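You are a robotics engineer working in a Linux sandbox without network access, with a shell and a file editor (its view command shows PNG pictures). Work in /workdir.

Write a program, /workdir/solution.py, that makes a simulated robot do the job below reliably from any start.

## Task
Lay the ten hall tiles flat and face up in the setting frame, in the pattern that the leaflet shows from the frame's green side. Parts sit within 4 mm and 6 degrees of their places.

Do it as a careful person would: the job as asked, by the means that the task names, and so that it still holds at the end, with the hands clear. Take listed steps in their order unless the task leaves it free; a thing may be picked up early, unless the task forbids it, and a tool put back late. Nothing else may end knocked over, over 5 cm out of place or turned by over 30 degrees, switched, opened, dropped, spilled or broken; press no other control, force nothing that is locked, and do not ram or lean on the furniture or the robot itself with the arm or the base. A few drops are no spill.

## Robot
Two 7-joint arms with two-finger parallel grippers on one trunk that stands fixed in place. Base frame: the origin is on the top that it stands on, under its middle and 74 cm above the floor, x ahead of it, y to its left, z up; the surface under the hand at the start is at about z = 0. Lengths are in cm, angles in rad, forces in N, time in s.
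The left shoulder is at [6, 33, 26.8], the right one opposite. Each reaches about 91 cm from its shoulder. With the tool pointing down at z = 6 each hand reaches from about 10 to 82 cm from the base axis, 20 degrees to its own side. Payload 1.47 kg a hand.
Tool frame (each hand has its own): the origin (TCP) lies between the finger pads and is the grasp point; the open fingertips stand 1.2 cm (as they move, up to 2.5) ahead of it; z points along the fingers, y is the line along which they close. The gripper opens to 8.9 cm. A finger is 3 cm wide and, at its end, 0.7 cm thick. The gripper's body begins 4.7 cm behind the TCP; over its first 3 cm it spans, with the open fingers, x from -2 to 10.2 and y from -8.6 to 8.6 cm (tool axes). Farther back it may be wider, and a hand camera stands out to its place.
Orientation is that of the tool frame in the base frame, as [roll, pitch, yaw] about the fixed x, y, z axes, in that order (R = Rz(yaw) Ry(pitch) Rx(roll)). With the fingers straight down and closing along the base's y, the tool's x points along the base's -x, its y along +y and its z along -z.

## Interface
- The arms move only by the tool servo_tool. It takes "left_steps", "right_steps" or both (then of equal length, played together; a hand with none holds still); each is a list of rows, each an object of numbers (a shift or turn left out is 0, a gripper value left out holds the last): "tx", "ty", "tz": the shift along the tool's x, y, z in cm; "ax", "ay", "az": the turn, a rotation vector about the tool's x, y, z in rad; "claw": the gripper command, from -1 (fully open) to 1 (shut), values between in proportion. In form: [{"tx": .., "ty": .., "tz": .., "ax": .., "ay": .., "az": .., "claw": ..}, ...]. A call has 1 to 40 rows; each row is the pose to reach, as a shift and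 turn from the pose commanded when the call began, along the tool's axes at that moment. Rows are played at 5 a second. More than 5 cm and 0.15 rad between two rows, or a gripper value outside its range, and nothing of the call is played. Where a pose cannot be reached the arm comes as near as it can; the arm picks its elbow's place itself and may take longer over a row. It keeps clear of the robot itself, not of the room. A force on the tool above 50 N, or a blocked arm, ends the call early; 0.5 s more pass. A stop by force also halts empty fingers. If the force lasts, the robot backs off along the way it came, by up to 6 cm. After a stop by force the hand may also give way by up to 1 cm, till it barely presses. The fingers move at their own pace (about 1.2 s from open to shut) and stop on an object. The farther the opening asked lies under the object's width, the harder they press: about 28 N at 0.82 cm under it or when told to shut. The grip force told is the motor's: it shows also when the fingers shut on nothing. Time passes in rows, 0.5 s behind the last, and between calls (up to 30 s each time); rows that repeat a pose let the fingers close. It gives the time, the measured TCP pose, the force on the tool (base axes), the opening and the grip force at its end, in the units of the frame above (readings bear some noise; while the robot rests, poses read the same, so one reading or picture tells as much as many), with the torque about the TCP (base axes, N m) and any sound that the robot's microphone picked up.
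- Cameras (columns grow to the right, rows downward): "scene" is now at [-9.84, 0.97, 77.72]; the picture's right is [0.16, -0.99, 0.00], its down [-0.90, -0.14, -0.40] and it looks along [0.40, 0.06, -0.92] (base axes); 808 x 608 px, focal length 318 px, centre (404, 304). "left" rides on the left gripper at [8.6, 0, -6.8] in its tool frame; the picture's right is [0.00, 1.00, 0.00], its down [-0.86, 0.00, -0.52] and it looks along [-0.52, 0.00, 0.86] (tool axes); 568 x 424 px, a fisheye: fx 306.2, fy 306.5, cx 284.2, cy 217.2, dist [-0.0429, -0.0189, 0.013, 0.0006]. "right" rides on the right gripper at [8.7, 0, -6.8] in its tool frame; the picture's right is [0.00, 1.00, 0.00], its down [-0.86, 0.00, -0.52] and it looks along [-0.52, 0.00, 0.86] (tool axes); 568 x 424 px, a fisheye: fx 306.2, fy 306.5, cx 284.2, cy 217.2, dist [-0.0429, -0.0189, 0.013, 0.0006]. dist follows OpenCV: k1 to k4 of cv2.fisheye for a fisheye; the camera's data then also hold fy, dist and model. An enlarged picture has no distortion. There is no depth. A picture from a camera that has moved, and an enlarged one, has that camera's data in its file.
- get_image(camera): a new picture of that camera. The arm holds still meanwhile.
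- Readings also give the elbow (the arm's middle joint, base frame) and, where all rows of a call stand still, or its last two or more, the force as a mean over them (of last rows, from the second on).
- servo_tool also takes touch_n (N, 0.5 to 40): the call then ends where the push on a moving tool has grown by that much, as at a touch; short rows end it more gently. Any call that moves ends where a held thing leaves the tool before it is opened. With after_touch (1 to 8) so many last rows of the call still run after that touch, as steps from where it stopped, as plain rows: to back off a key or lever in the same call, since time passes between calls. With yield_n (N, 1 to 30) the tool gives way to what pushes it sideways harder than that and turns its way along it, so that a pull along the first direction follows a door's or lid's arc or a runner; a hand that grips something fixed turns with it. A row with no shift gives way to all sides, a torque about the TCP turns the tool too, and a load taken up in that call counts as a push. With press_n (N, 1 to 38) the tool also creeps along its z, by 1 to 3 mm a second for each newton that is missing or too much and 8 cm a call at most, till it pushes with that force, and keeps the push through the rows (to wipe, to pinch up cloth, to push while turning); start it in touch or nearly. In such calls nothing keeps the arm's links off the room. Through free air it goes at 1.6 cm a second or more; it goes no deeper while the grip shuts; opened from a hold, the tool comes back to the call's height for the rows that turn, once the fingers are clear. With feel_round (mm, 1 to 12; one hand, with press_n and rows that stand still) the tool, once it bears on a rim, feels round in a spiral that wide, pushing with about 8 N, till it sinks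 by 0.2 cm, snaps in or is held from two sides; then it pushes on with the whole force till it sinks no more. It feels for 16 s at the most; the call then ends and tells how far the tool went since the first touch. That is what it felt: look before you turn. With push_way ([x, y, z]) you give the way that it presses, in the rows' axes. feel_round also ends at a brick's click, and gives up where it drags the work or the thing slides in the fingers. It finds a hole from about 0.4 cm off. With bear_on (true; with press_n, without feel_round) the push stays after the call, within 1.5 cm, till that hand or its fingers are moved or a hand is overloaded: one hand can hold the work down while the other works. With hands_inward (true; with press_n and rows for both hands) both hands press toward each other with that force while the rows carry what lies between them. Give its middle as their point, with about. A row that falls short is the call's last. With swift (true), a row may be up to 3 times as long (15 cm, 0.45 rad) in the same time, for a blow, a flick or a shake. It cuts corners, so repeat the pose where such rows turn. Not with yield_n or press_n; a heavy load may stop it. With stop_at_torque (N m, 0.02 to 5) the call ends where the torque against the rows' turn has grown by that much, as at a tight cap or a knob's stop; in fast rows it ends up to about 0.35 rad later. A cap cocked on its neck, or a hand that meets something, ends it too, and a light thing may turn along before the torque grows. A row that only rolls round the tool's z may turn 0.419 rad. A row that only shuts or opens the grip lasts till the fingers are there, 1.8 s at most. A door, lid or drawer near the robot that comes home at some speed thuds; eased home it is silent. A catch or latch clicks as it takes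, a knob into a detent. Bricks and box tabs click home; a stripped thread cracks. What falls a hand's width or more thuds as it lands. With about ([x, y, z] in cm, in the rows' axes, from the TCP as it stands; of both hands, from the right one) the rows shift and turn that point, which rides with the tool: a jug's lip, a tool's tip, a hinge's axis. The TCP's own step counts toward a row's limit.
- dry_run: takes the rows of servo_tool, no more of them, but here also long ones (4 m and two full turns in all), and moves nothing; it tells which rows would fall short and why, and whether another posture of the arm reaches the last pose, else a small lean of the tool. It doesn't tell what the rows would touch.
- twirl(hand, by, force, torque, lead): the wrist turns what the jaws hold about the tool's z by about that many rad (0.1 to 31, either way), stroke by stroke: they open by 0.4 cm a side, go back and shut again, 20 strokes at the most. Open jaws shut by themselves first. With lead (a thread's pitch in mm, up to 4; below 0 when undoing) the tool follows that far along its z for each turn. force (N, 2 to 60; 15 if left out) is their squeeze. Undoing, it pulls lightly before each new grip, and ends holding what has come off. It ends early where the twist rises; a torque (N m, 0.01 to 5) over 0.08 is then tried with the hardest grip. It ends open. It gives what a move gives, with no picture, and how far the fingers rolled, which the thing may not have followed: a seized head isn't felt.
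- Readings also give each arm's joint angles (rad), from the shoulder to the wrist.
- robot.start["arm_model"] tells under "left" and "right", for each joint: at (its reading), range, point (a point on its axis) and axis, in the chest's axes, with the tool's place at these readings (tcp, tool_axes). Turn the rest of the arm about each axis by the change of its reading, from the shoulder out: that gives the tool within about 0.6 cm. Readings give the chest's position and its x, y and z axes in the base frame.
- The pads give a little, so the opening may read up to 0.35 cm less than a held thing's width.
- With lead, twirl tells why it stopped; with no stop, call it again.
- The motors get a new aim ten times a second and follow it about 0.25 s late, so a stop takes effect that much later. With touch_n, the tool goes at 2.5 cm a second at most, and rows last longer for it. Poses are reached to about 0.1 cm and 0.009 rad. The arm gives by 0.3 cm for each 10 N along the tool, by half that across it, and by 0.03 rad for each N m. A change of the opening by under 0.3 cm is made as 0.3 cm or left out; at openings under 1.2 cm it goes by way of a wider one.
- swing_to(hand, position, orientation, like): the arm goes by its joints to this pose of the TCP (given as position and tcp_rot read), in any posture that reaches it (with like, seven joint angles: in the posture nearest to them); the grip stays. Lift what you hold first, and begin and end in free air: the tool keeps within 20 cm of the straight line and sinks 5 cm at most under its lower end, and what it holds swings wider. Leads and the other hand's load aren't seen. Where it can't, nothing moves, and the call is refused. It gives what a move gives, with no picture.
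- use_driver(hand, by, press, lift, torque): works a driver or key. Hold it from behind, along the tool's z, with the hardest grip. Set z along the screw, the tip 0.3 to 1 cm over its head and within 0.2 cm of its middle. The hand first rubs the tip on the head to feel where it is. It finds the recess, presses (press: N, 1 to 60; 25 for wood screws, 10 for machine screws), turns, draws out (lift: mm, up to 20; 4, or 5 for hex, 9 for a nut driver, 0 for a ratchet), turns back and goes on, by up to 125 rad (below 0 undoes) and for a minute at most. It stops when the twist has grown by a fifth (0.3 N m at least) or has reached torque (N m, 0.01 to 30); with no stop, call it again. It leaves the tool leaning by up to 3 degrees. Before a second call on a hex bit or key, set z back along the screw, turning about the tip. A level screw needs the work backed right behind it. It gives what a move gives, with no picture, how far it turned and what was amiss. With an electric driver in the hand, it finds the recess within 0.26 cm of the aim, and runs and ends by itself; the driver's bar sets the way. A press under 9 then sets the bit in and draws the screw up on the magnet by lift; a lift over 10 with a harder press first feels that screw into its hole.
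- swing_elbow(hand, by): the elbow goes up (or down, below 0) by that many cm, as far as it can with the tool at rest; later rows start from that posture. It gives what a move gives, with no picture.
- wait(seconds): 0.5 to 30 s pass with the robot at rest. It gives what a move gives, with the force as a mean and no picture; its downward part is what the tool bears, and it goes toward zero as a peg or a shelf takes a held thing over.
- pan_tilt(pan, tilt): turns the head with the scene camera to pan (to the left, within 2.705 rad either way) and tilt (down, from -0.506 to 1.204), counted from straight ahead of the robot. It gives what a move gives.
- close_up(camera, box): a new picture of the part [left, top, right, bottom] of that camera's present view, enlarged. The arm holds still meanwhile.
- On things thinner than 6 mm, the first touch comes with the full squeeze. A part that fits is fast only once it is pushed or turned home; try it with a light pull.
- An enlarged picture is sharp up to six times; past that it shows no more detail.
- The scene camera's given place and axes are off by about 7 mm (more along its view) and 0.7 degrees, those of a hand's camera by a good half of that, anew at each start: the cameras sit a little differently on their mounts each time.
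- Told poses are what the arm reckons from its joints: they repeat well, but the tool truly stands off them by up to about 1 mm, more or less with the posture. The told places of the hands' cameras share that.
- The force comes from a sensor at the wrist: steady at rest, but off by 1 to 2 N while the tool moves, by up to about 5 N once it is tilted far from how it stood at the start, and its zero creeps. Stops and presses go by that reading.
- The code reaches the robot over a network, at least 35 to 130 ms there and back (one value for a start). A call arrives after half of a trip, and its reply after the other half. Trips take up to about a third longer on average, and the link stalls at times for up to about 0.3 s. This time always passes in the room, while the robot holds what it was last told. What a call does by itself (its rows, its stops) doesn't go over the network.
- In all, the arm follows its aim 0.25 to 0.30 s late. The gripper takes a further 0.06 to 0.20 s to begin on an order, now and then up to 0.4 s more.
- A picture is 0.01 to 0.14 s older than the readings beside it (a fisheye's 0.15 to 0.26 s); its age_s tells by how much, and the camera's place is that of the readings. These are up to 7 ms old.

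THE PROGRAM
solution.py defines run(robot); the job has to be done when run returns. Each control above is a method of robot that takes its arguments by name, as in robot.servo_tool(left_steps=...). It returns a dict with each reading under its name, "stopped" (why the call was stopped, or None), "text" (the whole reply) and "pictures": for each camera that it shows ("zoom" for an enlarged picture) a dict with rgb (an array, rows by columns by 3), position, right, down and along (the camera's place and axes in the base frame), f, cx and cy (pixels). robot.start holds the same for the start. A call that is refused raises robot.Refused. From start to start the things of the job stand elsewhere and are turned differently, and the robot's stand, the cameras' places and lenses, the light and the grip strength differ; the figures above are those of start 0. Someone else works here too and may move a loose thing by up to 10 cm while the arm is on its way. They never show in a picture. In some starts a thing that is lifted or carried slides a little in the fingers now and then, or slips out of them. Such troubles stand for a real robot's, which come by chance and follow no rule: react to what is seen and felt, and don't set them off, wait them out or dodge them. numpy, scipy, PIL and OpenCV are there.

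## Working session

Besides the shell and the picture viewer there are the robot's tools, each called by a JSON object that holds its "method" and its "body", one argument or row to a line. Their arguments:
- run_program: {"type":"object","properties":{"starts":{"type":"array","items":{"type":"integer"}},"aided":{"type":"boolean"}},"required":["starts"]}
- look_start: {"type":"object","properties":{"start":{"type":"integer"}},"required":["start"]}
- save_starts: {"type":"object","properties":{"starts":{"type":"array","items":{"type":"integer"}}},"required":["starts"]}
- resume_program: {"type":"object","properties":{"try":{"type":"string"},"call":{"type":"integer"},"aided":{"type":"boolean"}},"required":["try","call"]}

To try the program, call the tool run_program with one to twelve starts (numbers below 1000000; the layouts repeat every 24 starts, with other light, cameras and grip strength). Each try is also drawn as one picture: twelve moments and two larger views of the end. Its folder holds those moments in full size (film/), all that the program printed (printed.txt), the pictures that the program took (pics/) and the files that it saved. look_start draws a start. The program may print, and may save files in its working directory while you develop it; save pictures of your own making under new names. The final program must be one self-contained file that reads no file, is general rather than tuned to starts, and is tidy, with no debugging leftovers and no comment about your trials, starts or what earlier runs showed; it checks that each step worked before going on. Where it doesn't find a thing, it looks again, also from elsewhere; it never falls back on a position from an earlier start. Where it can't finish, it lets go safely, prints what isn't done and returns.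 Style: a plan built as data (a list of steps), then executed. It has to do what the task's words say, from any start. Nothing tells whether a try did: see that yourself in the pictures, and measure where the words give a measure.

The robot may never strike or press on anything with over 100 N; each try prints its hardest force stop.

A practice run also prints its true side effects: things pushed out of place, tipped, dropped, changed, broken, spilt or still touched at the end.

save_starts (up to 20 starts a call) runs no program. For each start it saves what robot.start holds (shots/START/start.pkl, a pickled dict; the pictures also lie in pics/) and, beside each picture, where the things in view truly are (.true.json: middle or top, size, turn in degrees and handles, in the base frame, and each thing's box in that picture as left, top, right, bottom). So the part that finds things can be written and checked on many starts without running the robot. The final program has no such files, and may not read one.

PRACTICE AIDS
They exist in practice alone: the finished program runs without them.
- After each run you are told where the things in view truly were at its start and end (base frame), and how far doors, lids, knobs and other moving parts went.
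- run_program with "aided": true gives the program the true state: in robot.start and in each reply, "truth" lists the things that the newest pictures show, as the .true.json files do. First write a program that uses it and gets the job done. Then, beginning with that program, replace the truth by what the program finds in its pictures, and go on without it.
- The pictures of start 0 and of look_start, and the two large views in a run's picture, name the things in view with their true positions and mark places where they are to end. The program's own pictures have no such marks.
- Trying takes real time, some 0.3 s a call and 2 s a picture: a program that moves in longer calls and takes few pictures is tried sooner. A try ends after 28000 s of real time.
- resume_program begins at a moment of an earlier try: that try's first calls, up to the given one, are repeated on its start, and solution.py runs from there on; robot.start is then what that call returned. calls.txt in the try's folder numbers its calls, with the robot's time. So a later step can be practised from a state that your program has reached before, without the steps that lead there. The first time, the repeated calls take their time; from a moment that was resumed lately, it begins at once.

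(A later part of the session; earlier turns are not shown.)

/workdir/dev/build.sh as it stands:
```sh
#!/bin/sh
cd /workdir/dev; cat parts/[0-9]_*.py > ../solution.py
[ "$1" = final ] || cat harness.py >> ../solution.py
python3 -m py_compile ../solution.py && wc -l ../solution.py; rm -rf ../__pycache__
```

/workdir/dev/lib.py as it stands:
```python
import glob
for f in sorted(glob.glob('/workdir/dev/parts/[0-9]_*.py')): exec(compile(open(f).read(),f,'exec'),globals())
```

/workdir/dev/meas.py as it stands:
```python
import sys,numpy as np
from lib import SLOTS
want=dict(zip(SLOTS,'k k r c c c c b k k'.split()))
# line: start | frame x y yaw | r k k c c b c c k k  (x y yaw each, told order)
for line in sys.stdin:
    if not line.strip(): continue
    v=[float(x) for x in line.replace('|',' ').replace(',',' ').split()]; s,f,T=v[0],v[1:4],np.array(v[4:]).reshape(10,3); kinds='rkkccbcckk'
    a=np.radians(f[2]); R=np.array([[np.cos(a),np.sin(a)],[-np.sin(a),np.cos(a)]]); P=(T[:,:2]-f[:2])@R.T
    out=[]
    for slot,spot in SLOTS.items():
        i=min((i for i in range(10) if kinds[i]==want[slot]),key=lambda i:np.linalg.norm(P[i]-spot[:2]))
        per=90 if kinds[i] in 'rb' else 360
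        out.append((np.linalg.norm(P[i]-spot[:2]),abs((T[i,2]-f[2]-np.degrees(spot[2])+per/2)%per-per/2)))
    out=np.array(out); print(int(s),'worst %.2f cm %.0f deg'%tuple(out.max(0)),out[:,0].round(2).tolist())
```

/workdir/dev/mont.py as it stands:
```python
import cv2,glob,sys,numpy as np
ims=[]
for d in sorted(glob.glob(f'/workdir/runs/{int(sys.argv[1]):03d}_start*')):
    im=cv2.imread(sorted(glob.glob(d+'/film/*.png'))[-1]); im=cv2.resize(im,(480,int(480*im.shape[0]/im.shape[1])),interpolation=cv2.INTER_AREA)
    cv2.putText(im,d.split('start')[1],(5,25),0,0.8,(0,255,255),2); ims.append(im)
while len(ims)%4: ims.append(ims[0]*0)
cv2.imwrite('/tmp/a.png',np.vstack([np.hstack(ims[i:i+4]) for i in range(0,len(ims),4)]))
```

View /tmp/a.png

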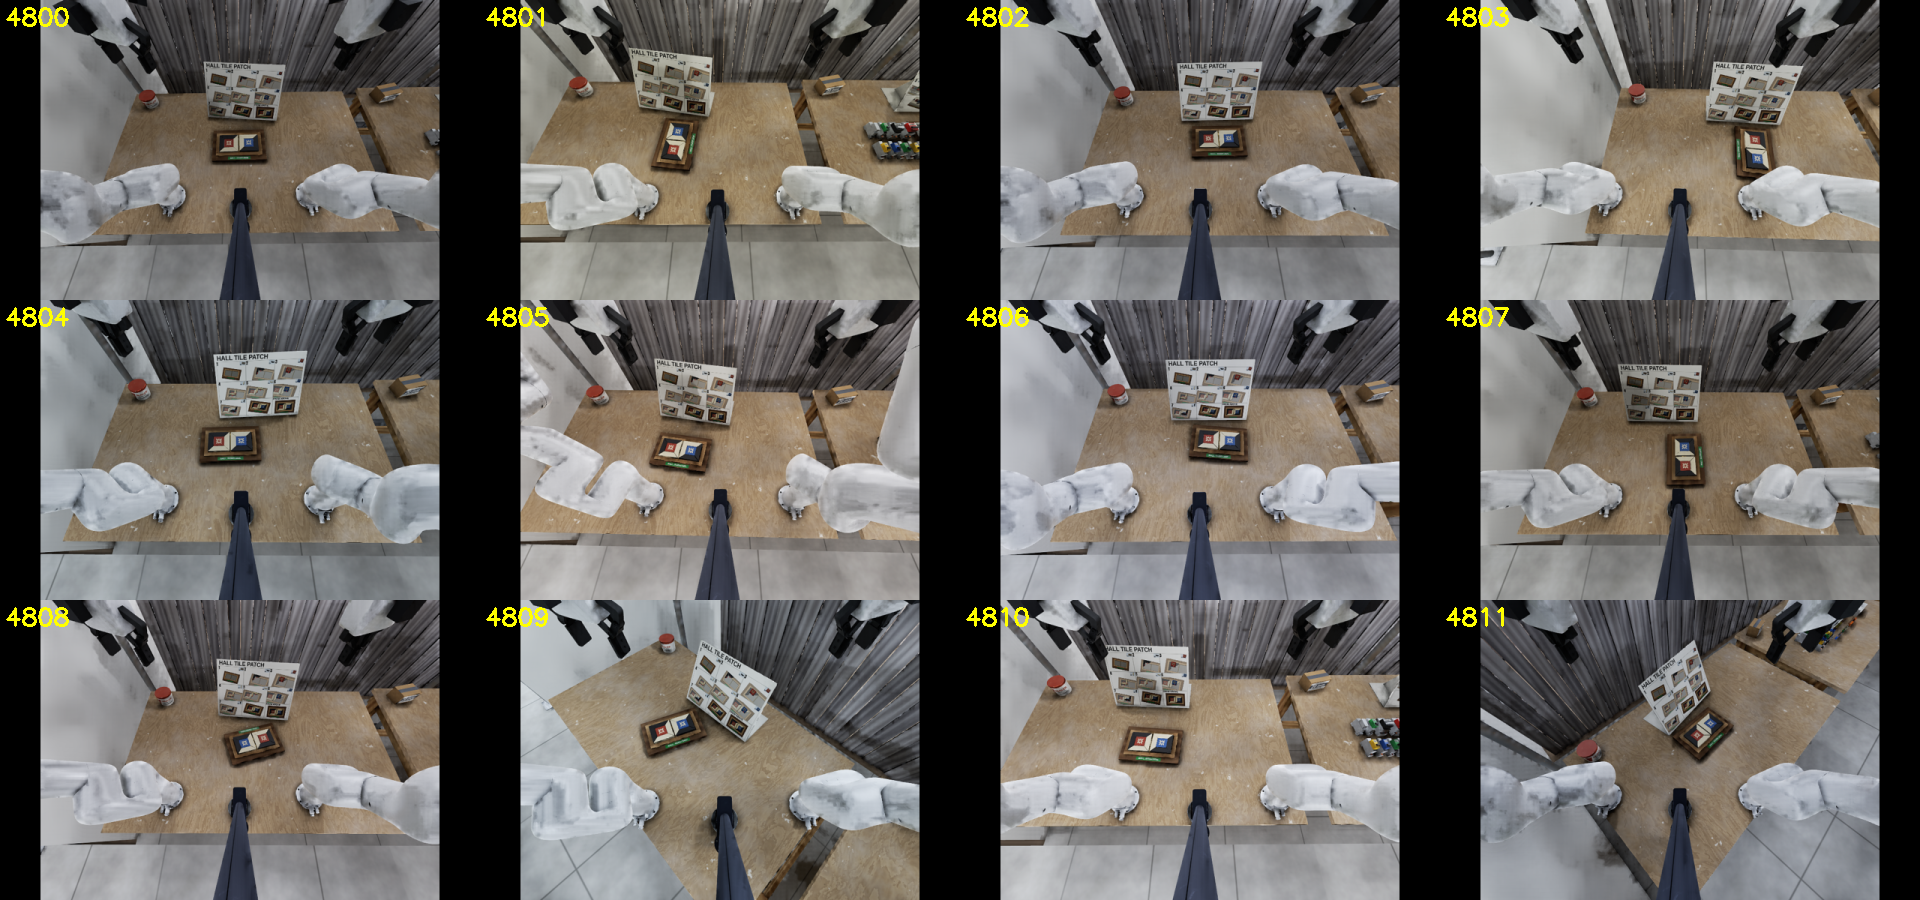

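{"method": "run_program", "body": {
  "starts": [4812,4813,4814,4815,4816,4817,4818,4819,4820,4821,4822,4823]
}}

```text
start 4812: the program ran to its end; ended at 538 s after 386 calls; force stops 0; side effects: none; picture: runs/029_start4812/film.png
truly, at the start (base frame, cm): tile setting frame middle [43.7, -31.6, 1.3], turned 49.0 degrees; red flower tile middle [76.1, -27.2, 0.8], turned 62.0 degrees; black mitred tile middle [21.7, 0.1, 0.8], turned -57.0 degrees; black mitred tile middle [69.9, -56.1, 0.8], turned 41.0 degrees; cream mitred tile middle [44.5, -54.2, 0.8], turned -113.0 degrees; cream mitred tile middle [34.4, -6.0, 0.8], turned -4.0 degrees; blue flower tile middle [28.3, -13.6, 0.8], turned -73.0 degrees; cream mitred tile middle [7.9, -18.3, 0.8], turned -23.0 degrees; cream mitred tile middle [73.4, -45.8, 0.8], turned 124.0 degrees; black mitred tile middle [20.0, -18.8, 0.8], turned -71.0 degrees; black mitred tile middle [58.5, -43.4, 0.8], turned 92.0 degrees; hall tile leaflet middle [61.5, 0.1, 13.3], turned -43.0 degrees
truly, at the end (base frame, cm): tile setting frame middle [43.7, -31.6, 1.3], turned 49.0 degrees; red flower tile middle [40.0, -35.6, 2.7], turned 49.0 degrees; black mitred tile middle [37.2, -33.1, 2.7], turned -131.0 degrees; black mitred tile middle [50.1, -30.0, 2.7], turned 49.0 degrees; cream mitred tile middle [42.6, -32.7, 2.7], turned 138.0 degrees; cream mitred tile middle [43.0, -38.1, 2.7], turned 49.0 degrees; blue flower tile middle [47.1, -27.4, 2.7], turned -41.0 degrees; cream mitred tile middle [44.2, -25.0, 2.7], turned -131.0 degrees; cream mitred tile middle [44.7, -30.5, 2.7], turned -41.0 degrees; black mitred tile middle [37.7, -38.6, 2.7], turned -42.0 degrees; black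 mitred tile middle [49.7, -24.6, 2.7], turned 139.0 degrees
Trying again: the black tile slipped out of the fingers
All ten tiles are laid.

start 4813: the program ran to its end; ended at 685 s after 481 calls; force stops 0; side effects: none; picture: runs/029_start4813/film.png
truly, at the start (base frame, cm): tile setting frame middle [33.2, -9.7, 1.3], turned -102.0 degrees; red flower tile middle [28.5, -51.4, 0.8], turned -24.0 degrees; black mitred tile middle [11.2, 1.1, 0.8], turned 139.0 degrees; black mitred tile middle [56.8, -37.9, 0.8], turned -90.0 degrees; cream mitred tile middle [15.5, -18.8, 0.8], turned 83.0 degrees; cream mitred tile middle [31.0, 32.5, 0.8], turned 164.0 degrees; blue flower tile middle [28.6, 21.6, 0.8], turned 117.0 degrees; cream mitred tile middle [13.8, 18.6, 0.8], turned -167.0 degrees; cream mitred tile middle [7.8, -53.7, 0.8], turned -87.0 degrees; black mitred tile middle [18.0, 30.6, 0.8], turned 153.0 degrees; black mitred tile middle [23.6, -33.3, 0.8], turned -147.0 degrees; hall tile leaflet middle [59.2, -5.8, 13.3], turned -86.0 degrees
truly, at the end (base frame, cm): tile setting frame middle [33.2, -9.7, 1.3], turned -102.0 degrees; red flower tile middle [34.5, -4.3, 2.7], turned 78.0 degrees; black mitred tile middle [38.2, -5.0, 2.7], turned 78.0 degrees; black mitred tile middle [35.2, -0.6, 2.7], turned 168.0 degrees; cream mitred tile middle [33.0, -11.2, 2.7], turned 168.0 degrees; cream mitred tile middle [30.6, -3.5, 2.7], turned -101.0 degrees; blue flower tile middle [32.2, -15.0, 2.7], turned 169.0 degrees; cream mitred tile middle [36.0, -15.6, 2.7], turned 78.0 degrees; cream mitred tile middle [33.7, -8.1, 2.7], turned -12.0 degrees; black mitred tile middle [28.5, -14.1, 2.7], turned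 -102.0 degrees; black mitred tile middle [31.3, -18.7, 2.7], turned -12.0 degrees
Trying again: the right arm has no way there
Trying again: the right arm has no way there
Trying again: the fingertips did not find the cream tile's face
Trying again: the black tile slipped out of the fingers
Trying again: the black tile slipped out of the fingers
All ten tiles are laid.

start 4814: the program ran to its end; ended at 544 s after 379 calls; force stops 0; side effects: none; picture: runs/029_start4814/film.png
truly, at the start (base frame, cm): tile setting frame middle [32.8, 14.2, 1.3], turned -88.0 degrees; red flower tile middle [44.3, -20.8, 0.8], turned -152.0 degrees; black mitred tile middle [31.4, 35.8, 0.8], turned 118.0 degrees; black mitred tile middle [43.2, -10.3, 0.8], turned -117.0 degrees; cream mitred tile middle [30.7, -8.6, 0.8], turned -95.0 degrees; cream mitred tile middle [21.7, 43.1, 0.8], turned -43.0 degrees; blue flower tile middle [48.7, 48.7, 0.8], turned -13.0 degrees; cream mitred tile middle [4.1, 45.0, 0.8], turned 87.0 degrees; cream mitred tile middle [19.7, -16.0, 0.8], turned 43.0 degrees; black mitred tile middle [15.7, 26.9, 0.8], turned -117.0 degrees; black mitred tile middle [36.1, -33.0, 0.8], turned 44.0 degrees; hall tile leaflet middle [58.8, 8.6, 13.3], turned -87.0 degrees; tile sealer tub middle [66.0, 72.0, 3.8], turned -76.0 degrees
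truly, at the end (base frame, cm): tile setting frame middle [32.8, 14.2, 1.3], turned -88.0 degrees; red flower tile middle [32.8, 19.8, 2.7], turned -88.0 degrees; black mitred tile middle [32.7, 23.6, 2.7], turned -178.0 degrees; black mitred tile middle [36.6, 19.8, 2.7], turned 92.0 degrees; cream mitred tile middle [32.9, 15.8, 2.7], turned 3.0 degrees; cream mitred tile middle [33.0, 12.7, 2.7], turned -178.0 degrees; blue flower tile middle [33.2, 8.9, 2.7], turned 2.0 degrees; cream mitred tile middle [36.9, 9.1, 2.7], turned 92.0 degrees; cream mitred tile middle [29.0, 19.5, 2.7], turned -89.0 degrees; black mitred tile middle [29.2, 8.9, 2.7], turned -88.0 degrees; black mitred tile middle [33.2, 5.1, 2.7], turned 1.0 degrees
All ten tiles are laid.

start 4815: the program ran to its end; ended at 538 s after 387 calls; force stops 0; side effects: none; picture: runs/029_start4815/film.png
truly, at the start (base frame, cm): tile setting frame middle [32.1, -11.5, 1.3], turned 99.0 degrees; red flower tile middle [16.2, -21.5, 0.8], turned 176.0 degrees; black mitred tile middle [9.9, 10.6, 0.8], turned 87.0 degrees; black mitred tile middle [16.4, -42.0, 0.8], turned -117.0 degrees; cream mitred tile middle [36.0, -55.4, 0.8], turned -99.0 degrees; cream mitred tile middle [25.2, 31.3, 0.8], turned 50.0 degrees; blue flower tile middle [45.8, 23.4, 0.8], turned 80.0 degrees; cream mitred tile middle [18.0, 16.4, 0.8], turned -84.0 degrees; cream mitred tile middle [32.9, -36.5, 0.8], turned 77.0 degrees; black mitred tile middle [32.9, 11.7, 0.8], turned -1.0 degrees; black mitred tile middle [29.9, -52.7, 0.8], turned -88.0 degrees; hall tile leaflet middle [61.7, -0.6, 13.3], turned -94.0 degrees
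truly, at the end (base frame, cm): tile setting frame middle [32.1, -11.5, 1.3], turned 99.0 degrees; red flower tile middle [32.9, -17.0, 2.7], turned -81.0 degrees; black mitred tile middle [30.4, -2.4, 2.7], turned -170.0 degrees; black mitred tile middle [35.0, -5.4, 2.7], turned 100.0 degrees; cream mitred tile middle [31.9, -10.0, 2.7], turned 9.0 degrees; cream mitred tile middle [36.7, -16.2, 2.7], turned 99.0 degrees; blue flower tile middle [31.2, -6.3, 2.7], turned 9.0 degrees; cream mitred tile middle [27.3, -6.8, 2.7], turned -81.0 degrees; cream mitred tile middle [32.3, -13.1, 2.7], turned -171.0 degrees; black mitred tile middle [33.8, -20.7, 2.7], turned 9.0 degrees; black mitred tile middle [29.2, -17.7, 2.7], turned -81.0 degrees
Trying again: the left arm falls short of the cream tile
Trying again: the left arm falls short of the cream tile
All ten tiles are laid.

start 4816: the program ran to its end; ended at 678 s after 450 calls; force stops 0; side effects: none; picture: runs/029_start4816/film.png
truly, at the start (base frame, cm): tile setting frame middle [35.2, -3.1, 1.3], turned -94.0 degrees; red flower tile middle [13.3, -12.9, 0.8], turned 81.0 degrees; black mitred tile middle [19.2, 19.8, 0.8], turned -81.0 degrees; black mitred tile middle [32.7, -41.6, 0.8], turned 179.0 degrees; cream mitred tile middle [21.2, -26.2, 0.8], turned -53.0 degrees; cream mitred tile middle [42.1, 41.3, 0.8], turned 15.0 degrees; blue flower tile middle [36.7, 30.2, 0.8], turned -52.0 degrees; cream mitred tile middle [42.4, 18.0, 0.8], turned -160.0 degrees; cream mitred tile middle [10.7, -0.2, 0.8], turned -91.0 degrees; black mitred tile middle [6.7, 20.3, 0.8], turned -159.0 degrees; black mitred tile middle [37.9, -31.7, 0.8], turned -179.0 degrees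; hall tile leaflet middle [60.8, 6.2, 13.3], turned -91.0 degrees
truly, at the end (base frame, cm): tile setting frame middle [35.2, -3.1, 1.3], turned -94.0 degrees; red flower tile middle [35.6, 2.4, 2.7], turned 85.0 degrees; black mitred tile middle [39.5, 2.0, 2.7], turned 86.0 degrees; black mitred tile middle [34.5, -12.4, 2.7], turned -4.0 degrees; cream mitred tile middle [31.8, 2.5, 2.7], turned -94.0 degrees; cream mitred tile middle [35.4, -1.5, 2.7], turned -4.0 degrees; blue flower tile middle [34.9, -8.5, 2.7], turned 175.0 degrees; cream mitred tile middle [38.7, -8.7, 2.7], turned 86.0 degrees; cream mitred tile middle [35.0, -4.6, 2.7], turned 176.0 degrees; black mitred tile middle [31.1, -8.3, 2.7], turned -95.0 degrees; black mitred tile middle [36.0, 6.2, 2.7], turned 176.0 degrees
Trying again: the cream tile is not where it was
Trying again: the blue tile slipped out of the fingers
Trying again: the black tile is not where it was
All ten tiles are laid.

start 4817: the program ran to its end; ended at 590 s after 409 calls; force stops 1, the hardest at 50 N; side effects: none; picture: runs/029_start4817/film.png
truly, at the start (base frame, cm): tile setting frame middle [27.4, 0.4, 1.3], turned 122.0 degrees; red flower tile middle [47.4, -25.2, 0.8], turned -13.0 degrees; black mitred tile middle [31.1, 25.9, 0.8], turned -107.0 degrees; black mitred tile middle [42.1, -37.3, 0.8], turned -7.0 degrees; cream mitred tile middle [17.5, -23.1, 0.8], turned -136.0 degrees; cream mitred tile middle [15.9, 22.4, 0.8], turned 162.0 degrees; blue flower tile middle [33.2, 37.0, 0.8], turned -17.0 degrees; cream mitred tile middle [20.8, 46.2, 0.8], turned -104.0 degrees; cream mitred tile middle [28.9, -29.3, 0.8], turned 171.0 degrees; black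 mitred tile middle [41.7, 49.2, 0.8], turned 33.0 degrees; black mitred tile middle [23.2, -38.3, 0.8], turned 134.0 degrees; hall tile leaflet middle [56.8, 4.0, 13.3], turned -92.0 degrees
truly, at the end (base frame, cm): tile setting frame middle [27.4, 0.4, 1.3], turned 122.0 degrees; red flower tile middle [30.3, -4.3, 2.7], turned 33.0 degrees; black mitred tile middle [32.4, -7.5, 2.7], turned 32.0 degrees; black mitred tile middle [22.3, 8.1, 2.7], turned -148.0 degrees; cream mitred tile middle [26.6, 1.6, 2.7], turned 32.0 degrees; cream mitred tile middle [21.3, 2.8, 2.7], turned -57.0 degrees; blue flower tile middle [24.6, 4.8, 2.7], turned -58.0 degrees; cream mitred tile middle [33.5, -2.3, 2.7], turned 122.0 degrees; cream mitred tile middle [28.2, -1.1, 2.7], turned -148.0 degrees; black mitred tile middle [27.1, -6.4, 2.7], turned -58.0 degrees; black mitred tile middle [27.9, 7.0, 2.7], turned 123.0 degrees
Trying again: the black tile lies otherwise than it seemed
All ten tiles are laid.

start 4818: the program ran to its end; ended at 604 s after 425 calls; force stops 0; side effects: none; picture: runs/029_start4818/film.png
truly, at the start (base frame, cm): tile setting frame middle [27.4, -14.7, 1.3], turned 47.0 degrees; red flower tile middle [37.0, -48.8, 0.8], turned 97.0 degrees; black mitred tile middle [20.0, 24.7, 0.8], turned 13.0 degrees; black mitred tile middle [52.0, -40.6, 0.8], turned 98.0 degrees; cream mitred tile middle [57.4, -53.1, 0.8], turned 126.0 degrees; cream mitred tile middle [0.7, 13.5, 0.8], turned 143.0 degrees; blue flower tile middle [36.0, 9.2, 0.8], turned 105.0 degrees; cream mitred tile middle [6.4, -19.5, 0.8], turned 137.0 degrees; cream mitred tile middle [38.1, -30.1, 0.8], turned -146.0 degrees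; black mitred tile middle [19.6, 9.8, 0.8], turned 101.0 degrees; black mitred tile middle [60.0, -33.7, 0.8], turned 10.0 degrees; hall tile leaflet middle [66.1, -1.4, 13.3], turned -47.0 degrees
truly, at the end (base frame, cm): tile setting frame middle [27.4, -14.7, 1.3], turned 47.0 degrees; red flower tile middle [23.6, -18.6, 2.7], turned 136.0 degrees; black mitred tile middle [34.0, -13.3, 2.7], turned 47.0 degrees; black mitred tile middle [20.9, -15.9, 2.7], turned -133.0 degrees; cream mitred tile middle [26.5, -21.3, 2.7], turned 47.0 degrees; cream mitred tile middle [28.5, -13.6, 2.7], turned -43.0 degrees; blue flower tile middle [31.0, -10.8, 2.7], turned -43.0 degrees; cream mitred tile middle [28.2, -8.1, 2.7], turned -133.0 degrees; cream mitred tile middle [26.3, -15.9, 2.7], turned 136.0 degrees; black mitred tile middle [21.0, -21.4, 2.7], turned -43.0 degrees; black mitred tile middle [33.6, -7.8, 2.7], turned 137.0 degrees
Trying again: the left arm falls short of the cream tile
Trying again: the left arm falls short of the cream tile
Trying again: the cream tile lies otherwise than it seemed
Trying again: the blue tile is not where it was
All ten tiles are laid.

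start 4819: the program ran to its end; ended at 514 s after 374 calls; force stops 0; side effects: none; picture: runs/029_start4819/film.png
truly, at the start (base frame, cm): tile setting frame middle [34.4, -3.4, 1.3], turned -99.0 degrees; red flower tile middle [13.3, -7.0, 0.8], turned -169.0 degrees; black mitred tile middle [40.0, 20.4, 0.8], turned -71.0 degrees; black mitred tile middle [32.9, -32.0, 0.8], turned 104.0 degrees; cream mitred tile middle [35.7, -22.7, 0.8], turned 172.0 degrees; cream mitred tile middle [12.2, 49.4, 0.8], turned 129.0 degrees; blue flower tile middle [34.5, 33.0, 0.8], turned 77.0 degrees; cream mitred tile middle [28.2, 47.0, 0.8], turned -163.0 degrees; cream mitred tile middle [9.5, -19.4, 0.8], turned -154.0 degrees; black mitred tile middle [18.9, 21.9, 0.8], turned -99.0 degrees; black mitred tile middle [49.4, -33.9, 0.8], turned -86.0 degrees; hall tile leaflet middle [62.7, -1.2, 13.3], turned -91.0 degrees
truly, at the end (base frame, cm): tile setting frame middle [34.4, -3.4, 1.3], turned -99.0 degrees; red flower tile middle [35.4, 2.1, 2.7], turned 171.0 degrees; black mitred tile middle [35.9, 5.8, 2.7], turned 171.0 degrees; black mitred tile middle [39.1, 1.6, 2.7], turned 81.0 degrees; cream mitred tile middle [34.7, -1.8, 2.7], turned -8.0 degrees; cream mitred tile middle [34.2, -4.8, 2.7], turned 171.0 degrees; blue flower tile middle [33.7, -8.7, 2.7], turned -9.0 degrees; cream mitred tile middle [31.6, 2.6, 2.7], turned -99.0 degrees; cream mitred tile middle [37.5, -9.1, 2.7], turned 81.0 degrees; black mitred tile middle [29.9, -8.0, 2.7], turned -99.0 degrees; black mitred tile middle [33.3, -12.5, 2.7], turned -9.0 degrees
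All ten tiles are laid.

start 4820: the program ran to its end; ended at 535 s after 380 calls; force stops 0; side effects: none; picture: runs/029_start4820/film.png
truly, at the start (base frame, cm): tile setting frame middle [34.7, 10.6, 1.3], turned -80.0 degrees; red flower tile middle [43.1, -11.7, 0.8], turned 64.0 degrees; black mitred tile middle [27.5, 44.2, 0.8], turned 117.0 degrees; black mitred tile middle [5.3, -18.5, 0.8], turned -156.0 degrees; cream mitred tile middle [5.0, 10.6, 0.8], turned -30.0 degrees; cream mitred tile middle [43.4, 60.7, 0.8], turned 129.0 degrees; blue flower tile middle [36.4, 45.2, 0.8], turned -155.0 degrees; cream mitred tile middle [22.1, 62.5, 0.8], turned 11.0 degrees; cream mitred tile middle [30.1, -20.8, 0.8], turned 139.0 degrees; black mitred tile middle [15.5, 13.5, 0.8], turned -105.0 degrees; black mitred tile middle [54.5, -12.9, 0.8], turned 166.0 degrees; hall tile leaflet middle [59.2, 24.5, 13.3], turned -89.0 degrees
truly, at the end (base frame, cm): tile setting frame middle [34.7, 10.6, 1.3], turned -80.0 degrees; red flower tile middle [34.0, 16.1, 2.7], turned -171.0 degrees; black mitred tile middle [36.5, 1.6, 2.7], turned 9.0 degrees; black mitred tile middle [32.0, 4.6, 2.7], turned -81.0 degrees; cream mitred tile middle [39.5, 6.1, 2.7], turned 100.0 degrees; cream mitred tile middle [35.0, 9.1, 2.7], turned -170.0 degrees; blue flower tile middle [35.7, 5.4, 2.7], turned 99.0 degrees; cream mitred tile middle [30.0, 15.6, 2.7], turned -80.0 degrees; cream mitred tile middle [34.5, 12.3, 2.7], turned 10.0 degrees; black mitred tile middle [37.7, 16.8, 2.7], turned 100.0 degrees; black mitred tile middle [33.3, 19.9, 2.7], turned -170.0 degrees
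Trying again: the grip on the red tile failed
All ten tiles are laid.

start 4821: the program ran to its end; ended at 585 s after 403 calls; force stops 0; side effects: none; picture: runs/029_start4821/film.png
truly, at the start (base frame, cm): tile setting frame middle [38.2, -9.8, 1.3], turned -53.0 degrees; red flower tile middle [63.2, -25.7, 0.8], turned -148.0 degrees; black mitred tile middle [16.8, -17.0, 0.8], turned 175.0 degrees; black mitred tile middle [66.9, -42.0, 0.8], turned -15.0 degrees; cream mitred tile middle [23.7, -39.2, 0.8], turned -178.0 degrees; cream mitred tile middle [29.0, 20.3, 0.8], turned -125.0 degrees; blue flower tile middle [10.0, 3.0, 0.8], turned -38.0 degrees; cream mitred tile middle [-4.7, 11.6, 0.8], turned -174.0 degrees; cream mitred tile middle [48.1, -39.8, 0.8], turned 144.0 degrees; black mitred tile middle [27.1, -23.0, 0.8], turned 149.0 degrees; black mitred tile middle [31.9, -52.0, 0.8], turned -67.0 degrees; hall tile leaflet middle [61.2, 1.3, 13.3], turned -41.0 degrees
truly, at the end (base frame, cm): tile setting frame middle [38.2, -9.8, 1.3], turned -53.0 degrees; red flower tile middle [35.0, -5.3, 2.7], turned -54.0 degrees; black mitred tile middle [38.5, -16.5, 2.7], turned -53.0 degrees; black mitred tile middle [43.8, -17.1, 2.7], turned 37.0 degrees; cream mitred tile middle [44.6, -11.8, 2.7], turned 127.0 degrees; cream mitred tile middle [31.9, -7.7, 2.7], turned -53.0 degrees; blue flower tile middle [41.5, -14.0, 2.7], turned -53.0 degrees; cream mitred tile middle [39.2, -11.0, 2.7], turned -144.0 degrees; cream mitred tile middle [37.4, -8.4, 2.7], turned 38.0 degrees; black mitred tile middle [32.7, -2.2, 2.7], turned -143.0 degrees; black mitred tile middle [38.0, -2.9, 2.7], turned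 127.0 degrees
Trying again: the left arm has no way there
Trying again: the black tile slipped out of the fingers
All ten tiles are laid.

start 4822: the program ran to its end; ended at 490 s after 357 calls; force stops 0; side effects: none; picture: runs/029_start4822/film.png
truly, at the start (base frame, cm): tile setting frame middle [36.3, 31.7, 1.3], turned -9.0 degrees; red flower tile middle [18.9, -13.1, 0.8], turned 128.0 degrees; black mitred tile middle [23.9, 76.2, 0.8], turned 15.0 degrees; black mitred tile middle [12.2, 19.0, 0.8], turned 12.0 degrees; cream mitred tile middle [51.9, 4.3, 0.8], turned 121.0 degrees; cream mitred tile middle [39.8, 47.6, 0.8], turned 12.0 degrees; blue flower tile middle [47.0, 55.0, 0.8], turned 175.0 degrees; cream mitred tile middle [23.9, 69.1, 0.8], turned 2.0 degrees; cream mitred tile middle [20.6, 9.2, 0.8], turned -102.0 degrees; black mitred tile middle [12.6, 54.7, 0.8], turned 117.0 degrees; black mitred tile middle [32.3, -13.4, 0.8], turned 24.0 degrees; hall tile leaflet middle [66.0, 32.3, 13.3], turned -89.0 degrees
truly, at the end (base frame, cm): tile setting frame middle [36.3, 31.7, 1.3], turned -9.0 degrees; red flower tile middle [30.9, 32.5, 2.7], turned 171.0 degrees; black mitred tile middle [45.3, 30.5, 2.7], turned 81.0 degrees; black mitred tile middle [41.1, 27.1, 2.7], turned -9.0 degrees; cream mitred tile middle [42.1, 34.7, 2.7], turned 171.0 degrees; cream mitred tile middle [34.7, 32.1, 2.7], turned 82.0 degrees; blue flower tile middle [41.6, 30.9, 2.7], turned 81.0 degrees; cream mitred tile middle [37.8, 31.4, 2.7], turned -99.0 degrees; cream mitred tile middle [30.4, 28.7, 2.7], turned -8.0 degrees; black mitred tile middle [27.1, 33.0, 2.7], turned -99.0 degrees; black mitred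 tile middle [31.4, 36.4, 2.7], turned 172.0 degrees
All ten tiles are laid.

start 4823: the program ran to its end; ended at 459 s after 336 calls; force stops 0; side effects: none; picture: runs/029_start4823/film.png
truly, at the start (base frame, cm): tile setting frame middle [32.5, -21.8, 1.3], turned 34.0 degrees; red flower tile middle [69.2, -36.6, 0.8], turned 3.0 degrees; black mitred tile middle [14.7, 6.8, 0.8], turned 118.0 degrees; black mitred tile middle [60.5, -58.6, 0.8], turned -176.0 degrees; cream mitred tile middle [53.3, -32.0, 0.8], turned 10.0 degrees; cream mitred tile middle [27.9, 22.3, 0.8], turned 28.0 degrees; blue flower tile middle [32.4, 7.0, 0.8], turned -57.0 degrees; cream mitred tile middle [15.5, -11.5, 0.8], turned 105.0 degrees; cream mitred tile middle [40.4, -40.6, 0.8], turned -121.0 degrees; black mitred tile middle [6.7, -5.9, 0.8], turned -157.0 degrees; black mitred tile middle [56.3, -44.9, 0.8], turned -18.0 degrees; hall tile leaflet middle [58.0, 4.1, 13.3], turned -50.0 degrees
truly, at the end (base frame, cm): tile setting frame middle [32.5, -21.8, 1.3], turned 34.0 degrees; red flower tile middle [28.0, -24.7, 2.7], turned 34.0 degrees; black mitred tile middle [40.0, -16.4, 2.7], turned 124.0 degrees; black mitred tile middle [25.8, -21.6, 2.7], turned -146.0 degrees; cream mitred tile middle [30.2, -27.9, 2.7], turned 35.0 degrees; cream mitred tile middle [34.7, -15.5, 2.7], turned -146.0 degrees; blue flower tile middle [36.9, -18.6, 2.7], turned -146.0 degrees; cream mitred tile middle [31.1, -22.5, 2.7], turned 124.0 degrees; cream mitred tile middle [33.8, -20.8, 2.7], turned -55.0 degrees; black mitred tile middle [39.2, -21.9, 2.7], turned 34.0 degrees; black mitred tile middle [24.9, -26.9, 2.7], turned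 -56.0 degrees
All ten tiles are laid.
```

```bash
cd /workdir/dev; cat > m029.txt <<'EOF'
4812|43.7 -31.6 49|40.0 -35.6 49,37.2 -33.1 -131,50.1 -30.0 49,42.6 -32.7 138,43.0 -38.1 49,47.1 -27.4 -41,44.2 -25.0 -131,44.7 -30.5 -41,37.7 -38.6 -42,49.7 -24.6 139
4813|33.2 -9.7 -102|34.5 -4.3 78,38.2 -5.0 78,35.2 -0.6 168,33.0 -11.2 168,30.6 -3.5 -101,32.2 -15.0 169,36.0 -15.6 78,33.7 -8.1 -12,28.5 -14.1 -102,31.3 -18.7 -12
4814|32.8 14.2 -88|32.8 19.8 -88,32.7 23.6 -178,36.6 19.8 92,32.9 15.8 3,33.0 12.7 -178,33.2 8.9 2,36.9 9.1 92,29.0 19.5 -89,29.2 8.9 -88,33.2 5.1 1
4815|32.1 -11.5 99|32.9 -17.0 -81,30.4 -2.4 -170,35.0 -5.4 100,31.9 -10.0 9,36.7 -16.2 99,31.2 -6.3 9,27.3 -6.8 -81,32.3 -13.1 -171,33.8 -20.7 9,29.2 -17.7 -81
4816|35.2 -3.1 -94|35.6 2.4 85,39.5 2.0 86,34.5 -12.4 -4,31.8 2.5 -94,35.4 -1.5 -4,34.9 -8.5 175,38.7 -8.7 86,35.0 -4.6 176,31.1 -8.3 -95,36.0 6.2 176
4817|27.4 0.4 122|30.3 -4.3 33,32.4 -7.5 32,22.3 8.1 -148,26.6 1.6 32,21.3 2.8 -57,24.6 4.8 -58,33.5 -2.3 122,28.2 -1.1 -148,27.1 -6.4 -58,27.9 7.0 123
4818|27.4 -14.7 47|23.6 -18.6 136,34.0 -13.3 47,20.9 -15.9 -133,26.5 -21.3 47,28.5 -13.6 -43,31.0 -10.8 -43,28.2 -8.1 -133,26.3 -15.9 136,21.0 -21.4 -43,33.6 -7.8 137
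4819|34.4 -3.4 -99|35.4 2.1 171,35.9 5.8 171,39.1 1.6 81,34.7 -1.8 -8,34.2 -4.8 171,33.7 -8.7 -9,31.6 2.6 -99,37.5 -9.1 81,29.9 -8.0 -99,33.3 -12.5 -9
4820|34.7 10.6 -80|34.0 16.1 -171,36.5 1.6 9,32.0 4.6 -81,39.5 6.1 100,35.0 9.1 -170,35.7 5.4 99,30.0 15.6 -80,34.5 12.3 10,37.7 16.8 100,33.3 19.9 -170
4821|38.2 -9.8 -53|35.0 -5.3 -54,38.5 -16.5 -53,43.8 -17.1 37,44.6 -11.8 127,31.9 -7.7 -53,41.5 -14.0 -53,39.2 -11.0 -144,37.4 -8.4 38,32.7 -2.2 -143,38.0 -2.9 127
4822|36.3 31.7 -9|30.9 32.5 171,45.3 30.5 81,41.1 27.1 -9,42.1 34.7 171,34.7 32.1 82,41.6 30.9 81,37.8 31.4 -99,30.4 28.7 -8,27.1 33.0 -99,31.4 36.4 172
4823|32.5 -21.8 34|28.0 -24.7 34,40.0 -16.4 124,25.8 -21.6 -146,30.2 -27.9 35,34.7 -15.5 -146,36.9 -18.6 -146,31.1 -22.5 124,33.8 -20.8 -55,39.2 -21.9 34,24.9 -26.9 -56
EOF
python3 meas.py < m029.txt; python3 mont.py 29; head -c 600 ../runs/029_start4817/calls.txt; grep -n -i "force\|stop" ../runs/029_start4817/calls.txt | cut -c1-200 | head -20
```

```text
4812 worst 0.19 cm 1 deg [0.07, 0.07, 0.17, 0.11, 0.12, 0.07, 0.14, 0.19, 0.07, 0.07]
4813 worst 0.25 cm 1 deg [0.09, 0.25, 0.21, 0.2, 0.13, 0.12, 0.24, 0.12, 0.05, 0.21]
4814 worst 0.28 cm 1 deg [0.27, 0.16, 0.28, 0.16, 0.24, 0.15, 0.17, 0.23, 0.16, 0.24]
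4815 worst 0.27 cm 1 deg [0.26, 0.27, 0.17, 0.08, 0.06, 0.05, 0.16, 0.14, 0.26, 0.17]
4816 worst 0.17 cm 1 deg [0.17, 0.08, 0.12, 0.11, 0.08, 0.1, 0.07, 0.08, 0.09, 0.14]
4817 worst 0.25 cm 1 deg [0.11, 0.21, 0.13, 0.19, 0.16, 0.12, 0.14, 0.19, 0.25, 0.1]
4818 worst 0.17 cm 1 deg [0.11, 0.12, 0.13, 0.08, 0.04, 0.05, 0.07, 0.1, 0.17, 0.13]
4819 worst 0.35 cm 1 deg [0.08, 0.27, 0.23, 0.09, 0.17, 0.14, 0.28, 0.15, 0.35, 0.2]
4820 worst 0.35 cm 1 deg [0.28, 0.26, 0.3, 0.19, 0.35, 0.04, 0.17, 0.13, 0.22, 0.15]
4821 worst 0.27 cm 1 deg [0.22, 0.27, 0.19, 0.21, 0.11, 0.08, 0.08, 0.12, 0.09, 0.14]
4822 worst 0.28 cm 1 deg [0.16, 0.18, 0.08, 0.17, 0.06, 0.07, 0.14, 0.06, 0.28, 0.08]
4823 worst 0.28 cm 1 deg [0.1, 0.08, 0.12, 0.2, 0.11, 0.13, 0.15, 0.2, 0.28, 0.1]
1 6.1 s servo_tool
2 12.1 s servo_tool
3 13.3 s pan_tilt
4 13.4 s get_image
5 14.6 s wait
6 14.8 s get_image
7 15.9 s wait
8 16.2 s get_image
9 22.6 s get_image
10 22.8 s close_up
11 23.0 s dry_run
12 26.7 s servo_tool
13 27.8 s wait
14 28.0 s get_image
15 28.2 s dry_run
16 32.4 s servo_tool
17 33.6 s wait
18 33.7 s get_image
19 33.9 s dry_run
20 37.0 s servo_tool
21 38.1 s wait
22 38.2 s get_image
23 38.5 s dry_run
24 41.5 s servo_tool
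25 42.7 s wait
26 42.8 s get_image
27 43.0 s dry_run
28 46.1 s servo_tool
29 47.2 s wait
30 47.4 s get_image
31 48.0 s dry_run
32 52.1 s servo_tool
33 52.2 s g
```

View /tmp/a.png

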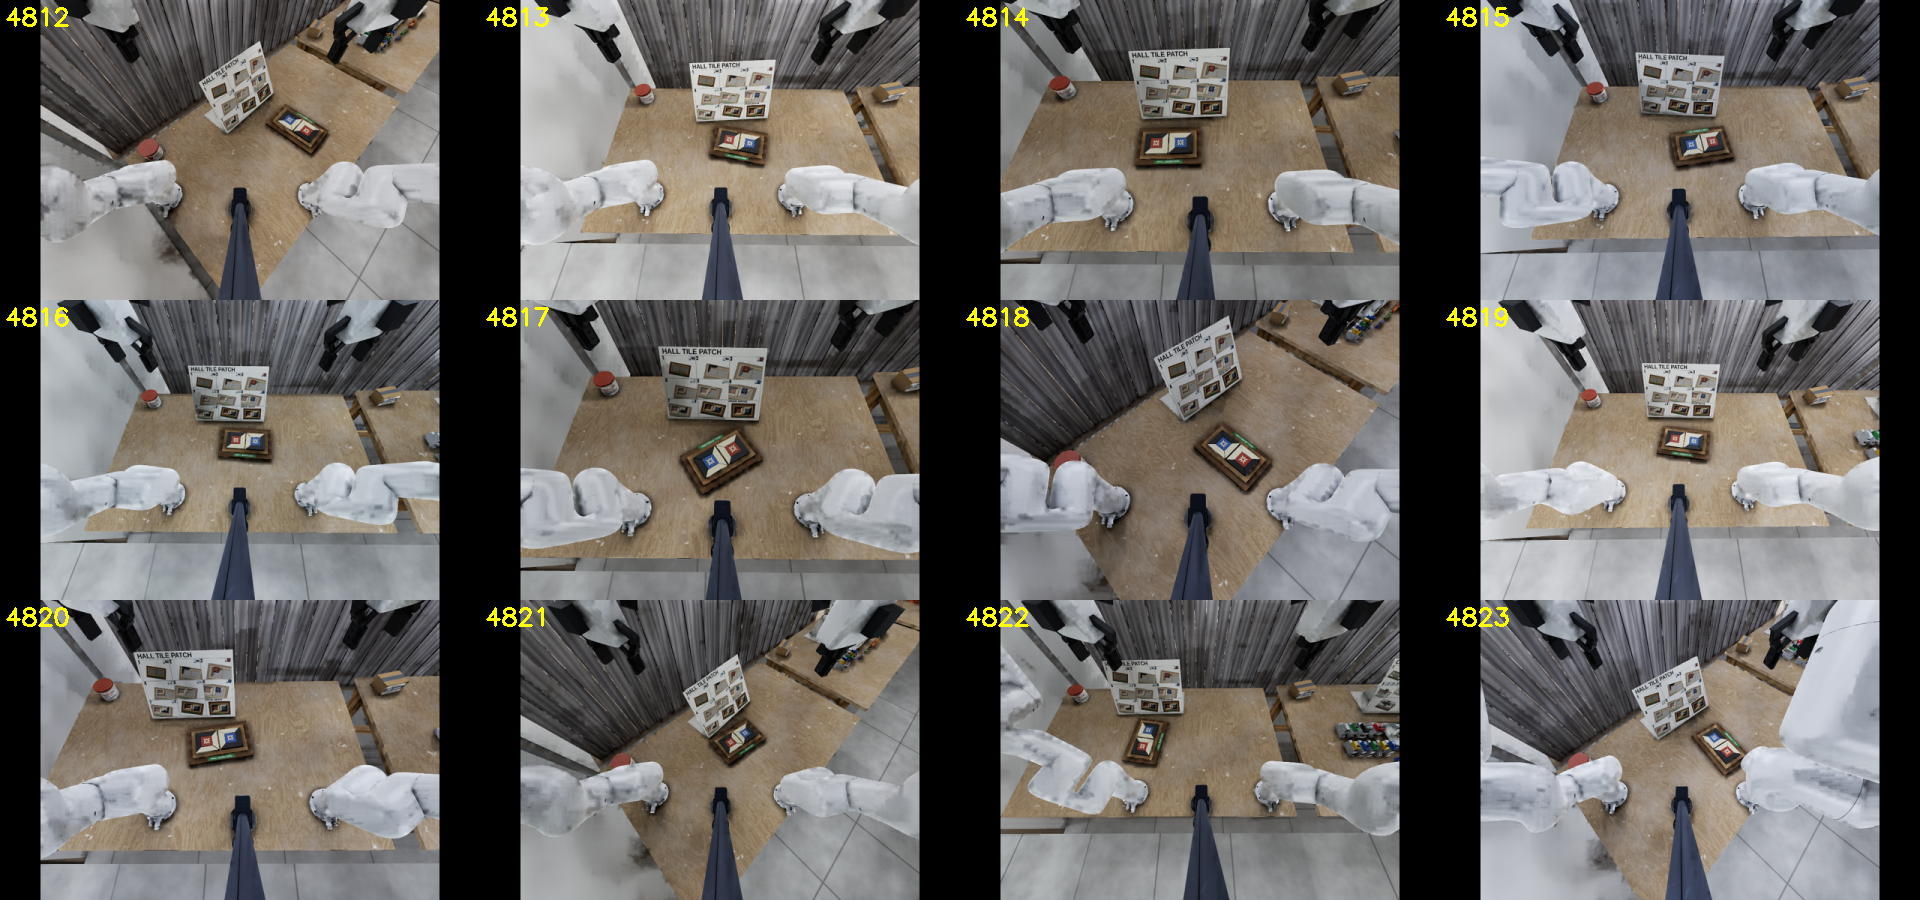

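View /workdir/runs/029_start4817/film.png

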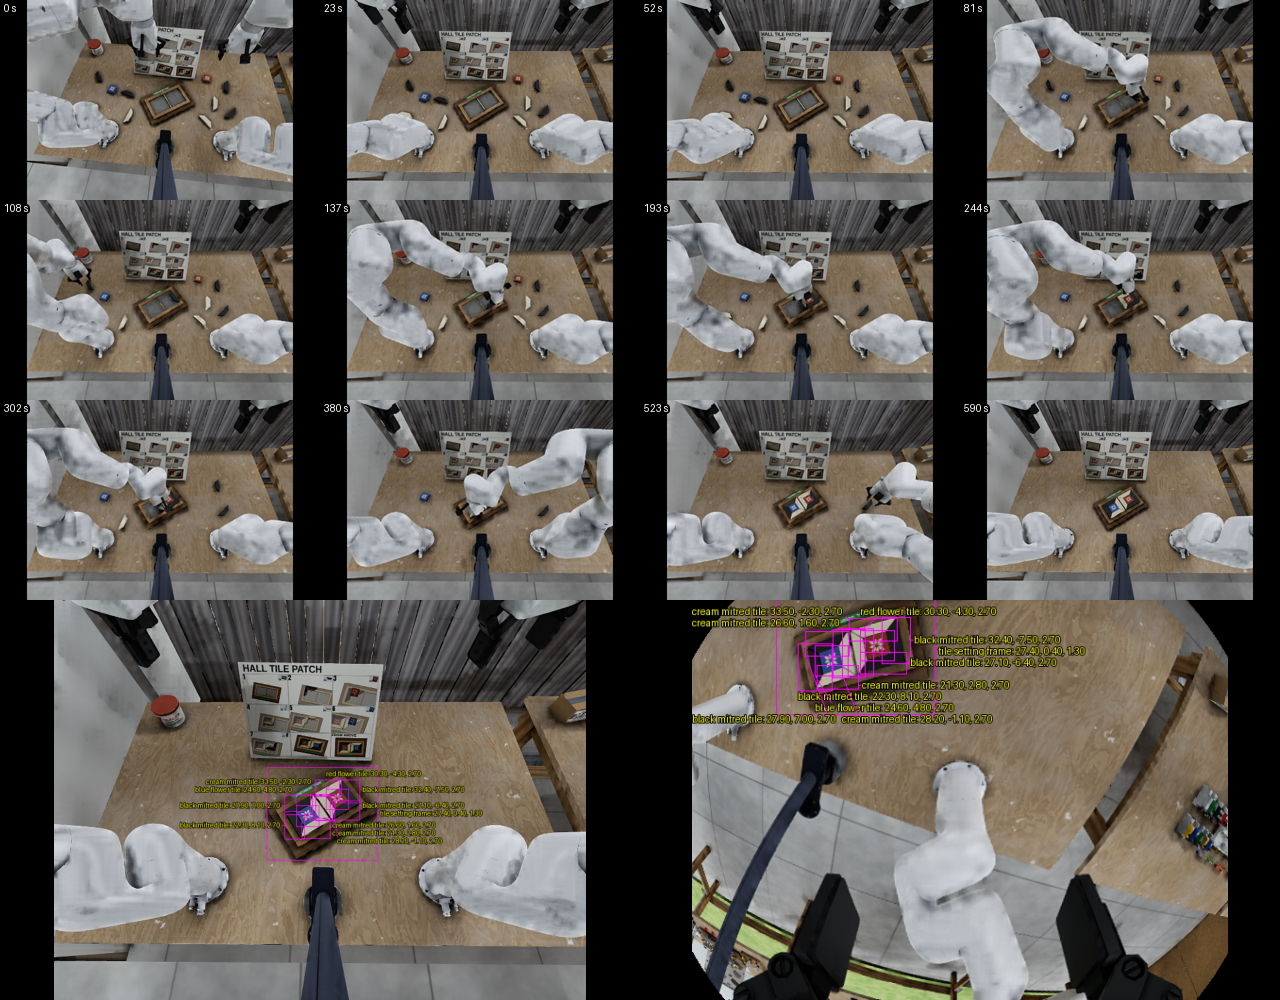

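```bash
cd /workdir/runs/029_start4817; ls film; cat printed.txt; awk '{printf "%s%s ", ($4=="get_image"? "\n"$1"@"$2":":""), substr($4,1,1)}' calls.txt | tr '\n' '|' | cut -c1-3000; cd /workdir/dev; ./build.sh
```

```text
00_0s.png
01_23s.png
02_52s.png
03_81s.png
04_108s.png
05_137s.png
06_193s.png
07_244s.png
08_302s.png
09_380s.png
10_523s.png
11_590s.png
Trying again: the black tile lies otherwise than it seemed
All ten tiles are laid.
s s p |4@13.4:g w |6@14.8:g w |8@16.2:g |9@22.6:g c d s w |14@28.0:g d s w |18@33.7:g d s w |22@38.2:g d s w |26@42.8:g d s w |30@47.4:g d s |33@52.2:g |34@52.5:g w |36@53.8:g w |38@55.1:g d d s w |43@66.1:g s s s w |48@72.9:g s d s w |53@82.4:g d s w |57@84.8:g s s s s s s s s s s d d s w |72@109.8:g s s s w |77@116.3:g s d s w |82@123.9:g s s s s s s s s s s s d d s w |98@146.9:g s s s w |103@153.4:g s d s w |108@158.6:g s s s s s s s s s s s d d s w |124@180.9:g s s s w |129@188.4:g s d s w |134@194.4:g s s s s s s s s s s s s d d s w |151@218.4:g s s s w |156@225.2:g s d s w |161@232.5:g s s s s s s s s s s s d s w |176@255.4:g s s s s s s d d s w |187@272.6:g s s s w |192@279.2:g s d s w |197@287.9:g s s s s s s s s s s d s w |211@308.4:g s s s s s d s w |220@320.4:g s s s s s s d s d s w |232@340.2:g d s w |236@345.6:g d s w |240@349.8:g d s w |244@354.8:g d s w |248@358.9:g d d s w |253@367.2:g s s s w |258@373.8:g s d s w |263@381.0:g s s s s s s s s s s s d s d d s w |281@409.2:g s s s w |286@416.2:g s d s w |291@421.9:g s s s s s s s s s s s d s d d s w |309@449.2:g s s s w |314@455.7:g s d s w |319@465.2:g s s s s s s s s s s s d s w |334@491.4:g s s s s s s d d s w |345@505.5:g s d s w |350@510.6:g s s s s s s d d s w |361@524.7:g s s s w |366@531.3:g s d s w |371@538.1:g s s s s s s s s s s s s d s w |387@559.3:g d s w |391@564.4:g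 d s w |395@569.6:g d s w |399@573.7:g d s w |403@578.9:g d s w |407@584.1:g d s 
2108 ../solution.py
```

{"method": "run_program", "body": {
  "starts": [4817],
  "aided": true
}}

```text
start 4817: the program ran to its end; ended at 618 s after 427 calls; force stops 0; side effects: none; picture: runs/030_start4817/film.png
truly, at the start (base frame, cm): tile setting frame middle [27.4, 0.4, 1.3], turned 122.0 degrees; red flower tile middle [47.4, -25.2, 0.8], turned -13.0 degrees; black mitred tile middle [31.1, 25.9, 0.8], turned -107.0 degrees; black mitred tile middle [42.1, -37.3, 0.8], turned -7.0 degrees; cream mitred tile middle [17.5, -23.1, 0.8], turned -136.0 degrees; cream mitred tile middle [15.9, 22.4, 0.8], turned 162.0 degrees; blue flower tile middle [33.2, 37.0, 0.8], turned -17.0 degrees; cream mitred tile middle [20.8, 46.2, 0.8], turned -104.0 degrees; cream mitred tile middle [28.9, -29.3, 0.8], turned 171.0 degrees; black mitred tile middle [41.7, 49.2, 0.8], turned 33.0 degrees; black mitred tile middle [23.2, -38.3, 0.8], turned 134.0 degrees; hall tile leaflet middle [56.8, 4.0, 13.3], turned -92.0 degrees
truly, at the end (base frame, cm): tile setting frame middle [27.4, 0.4, 1.3], turned 122.0 degrees; red flower tile middle [30.4, -4.3, 2.7], turned 33.0 degrees; black mitred tile middle [32.5, -7.5, 2.7], turned 32.0 degrees; black mitred tile middle [22.4, 8.0, 2.7], turned -147.0 degrees; cream mitred tile middle [21.3, 2.8, 2.7], turned -58.0 degrees; cream mitred tile middle [26.7, 1.7, 2.7], turned 32.0 degrees; blue flower tile middle [24.5, 4.8, 2.7], turned -58.0 degrees; cream mitred tile middle [33.6, -2.2, 2.7], turned 122.0 degrees; cream mitred tile middle [28.3, -1.0, 2.7], turned -148.0 degrees; black mitred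 tile middle [27.2, -6.4, 2.7], turned -58.0 degrees; black mitred tile middle [27.9, 6.9, 2.7], turned 123.0 degrees
GOOD 10 worst 0.27 1.0 laid 10 dry 62 cpu 41 setbacks 1 []
```

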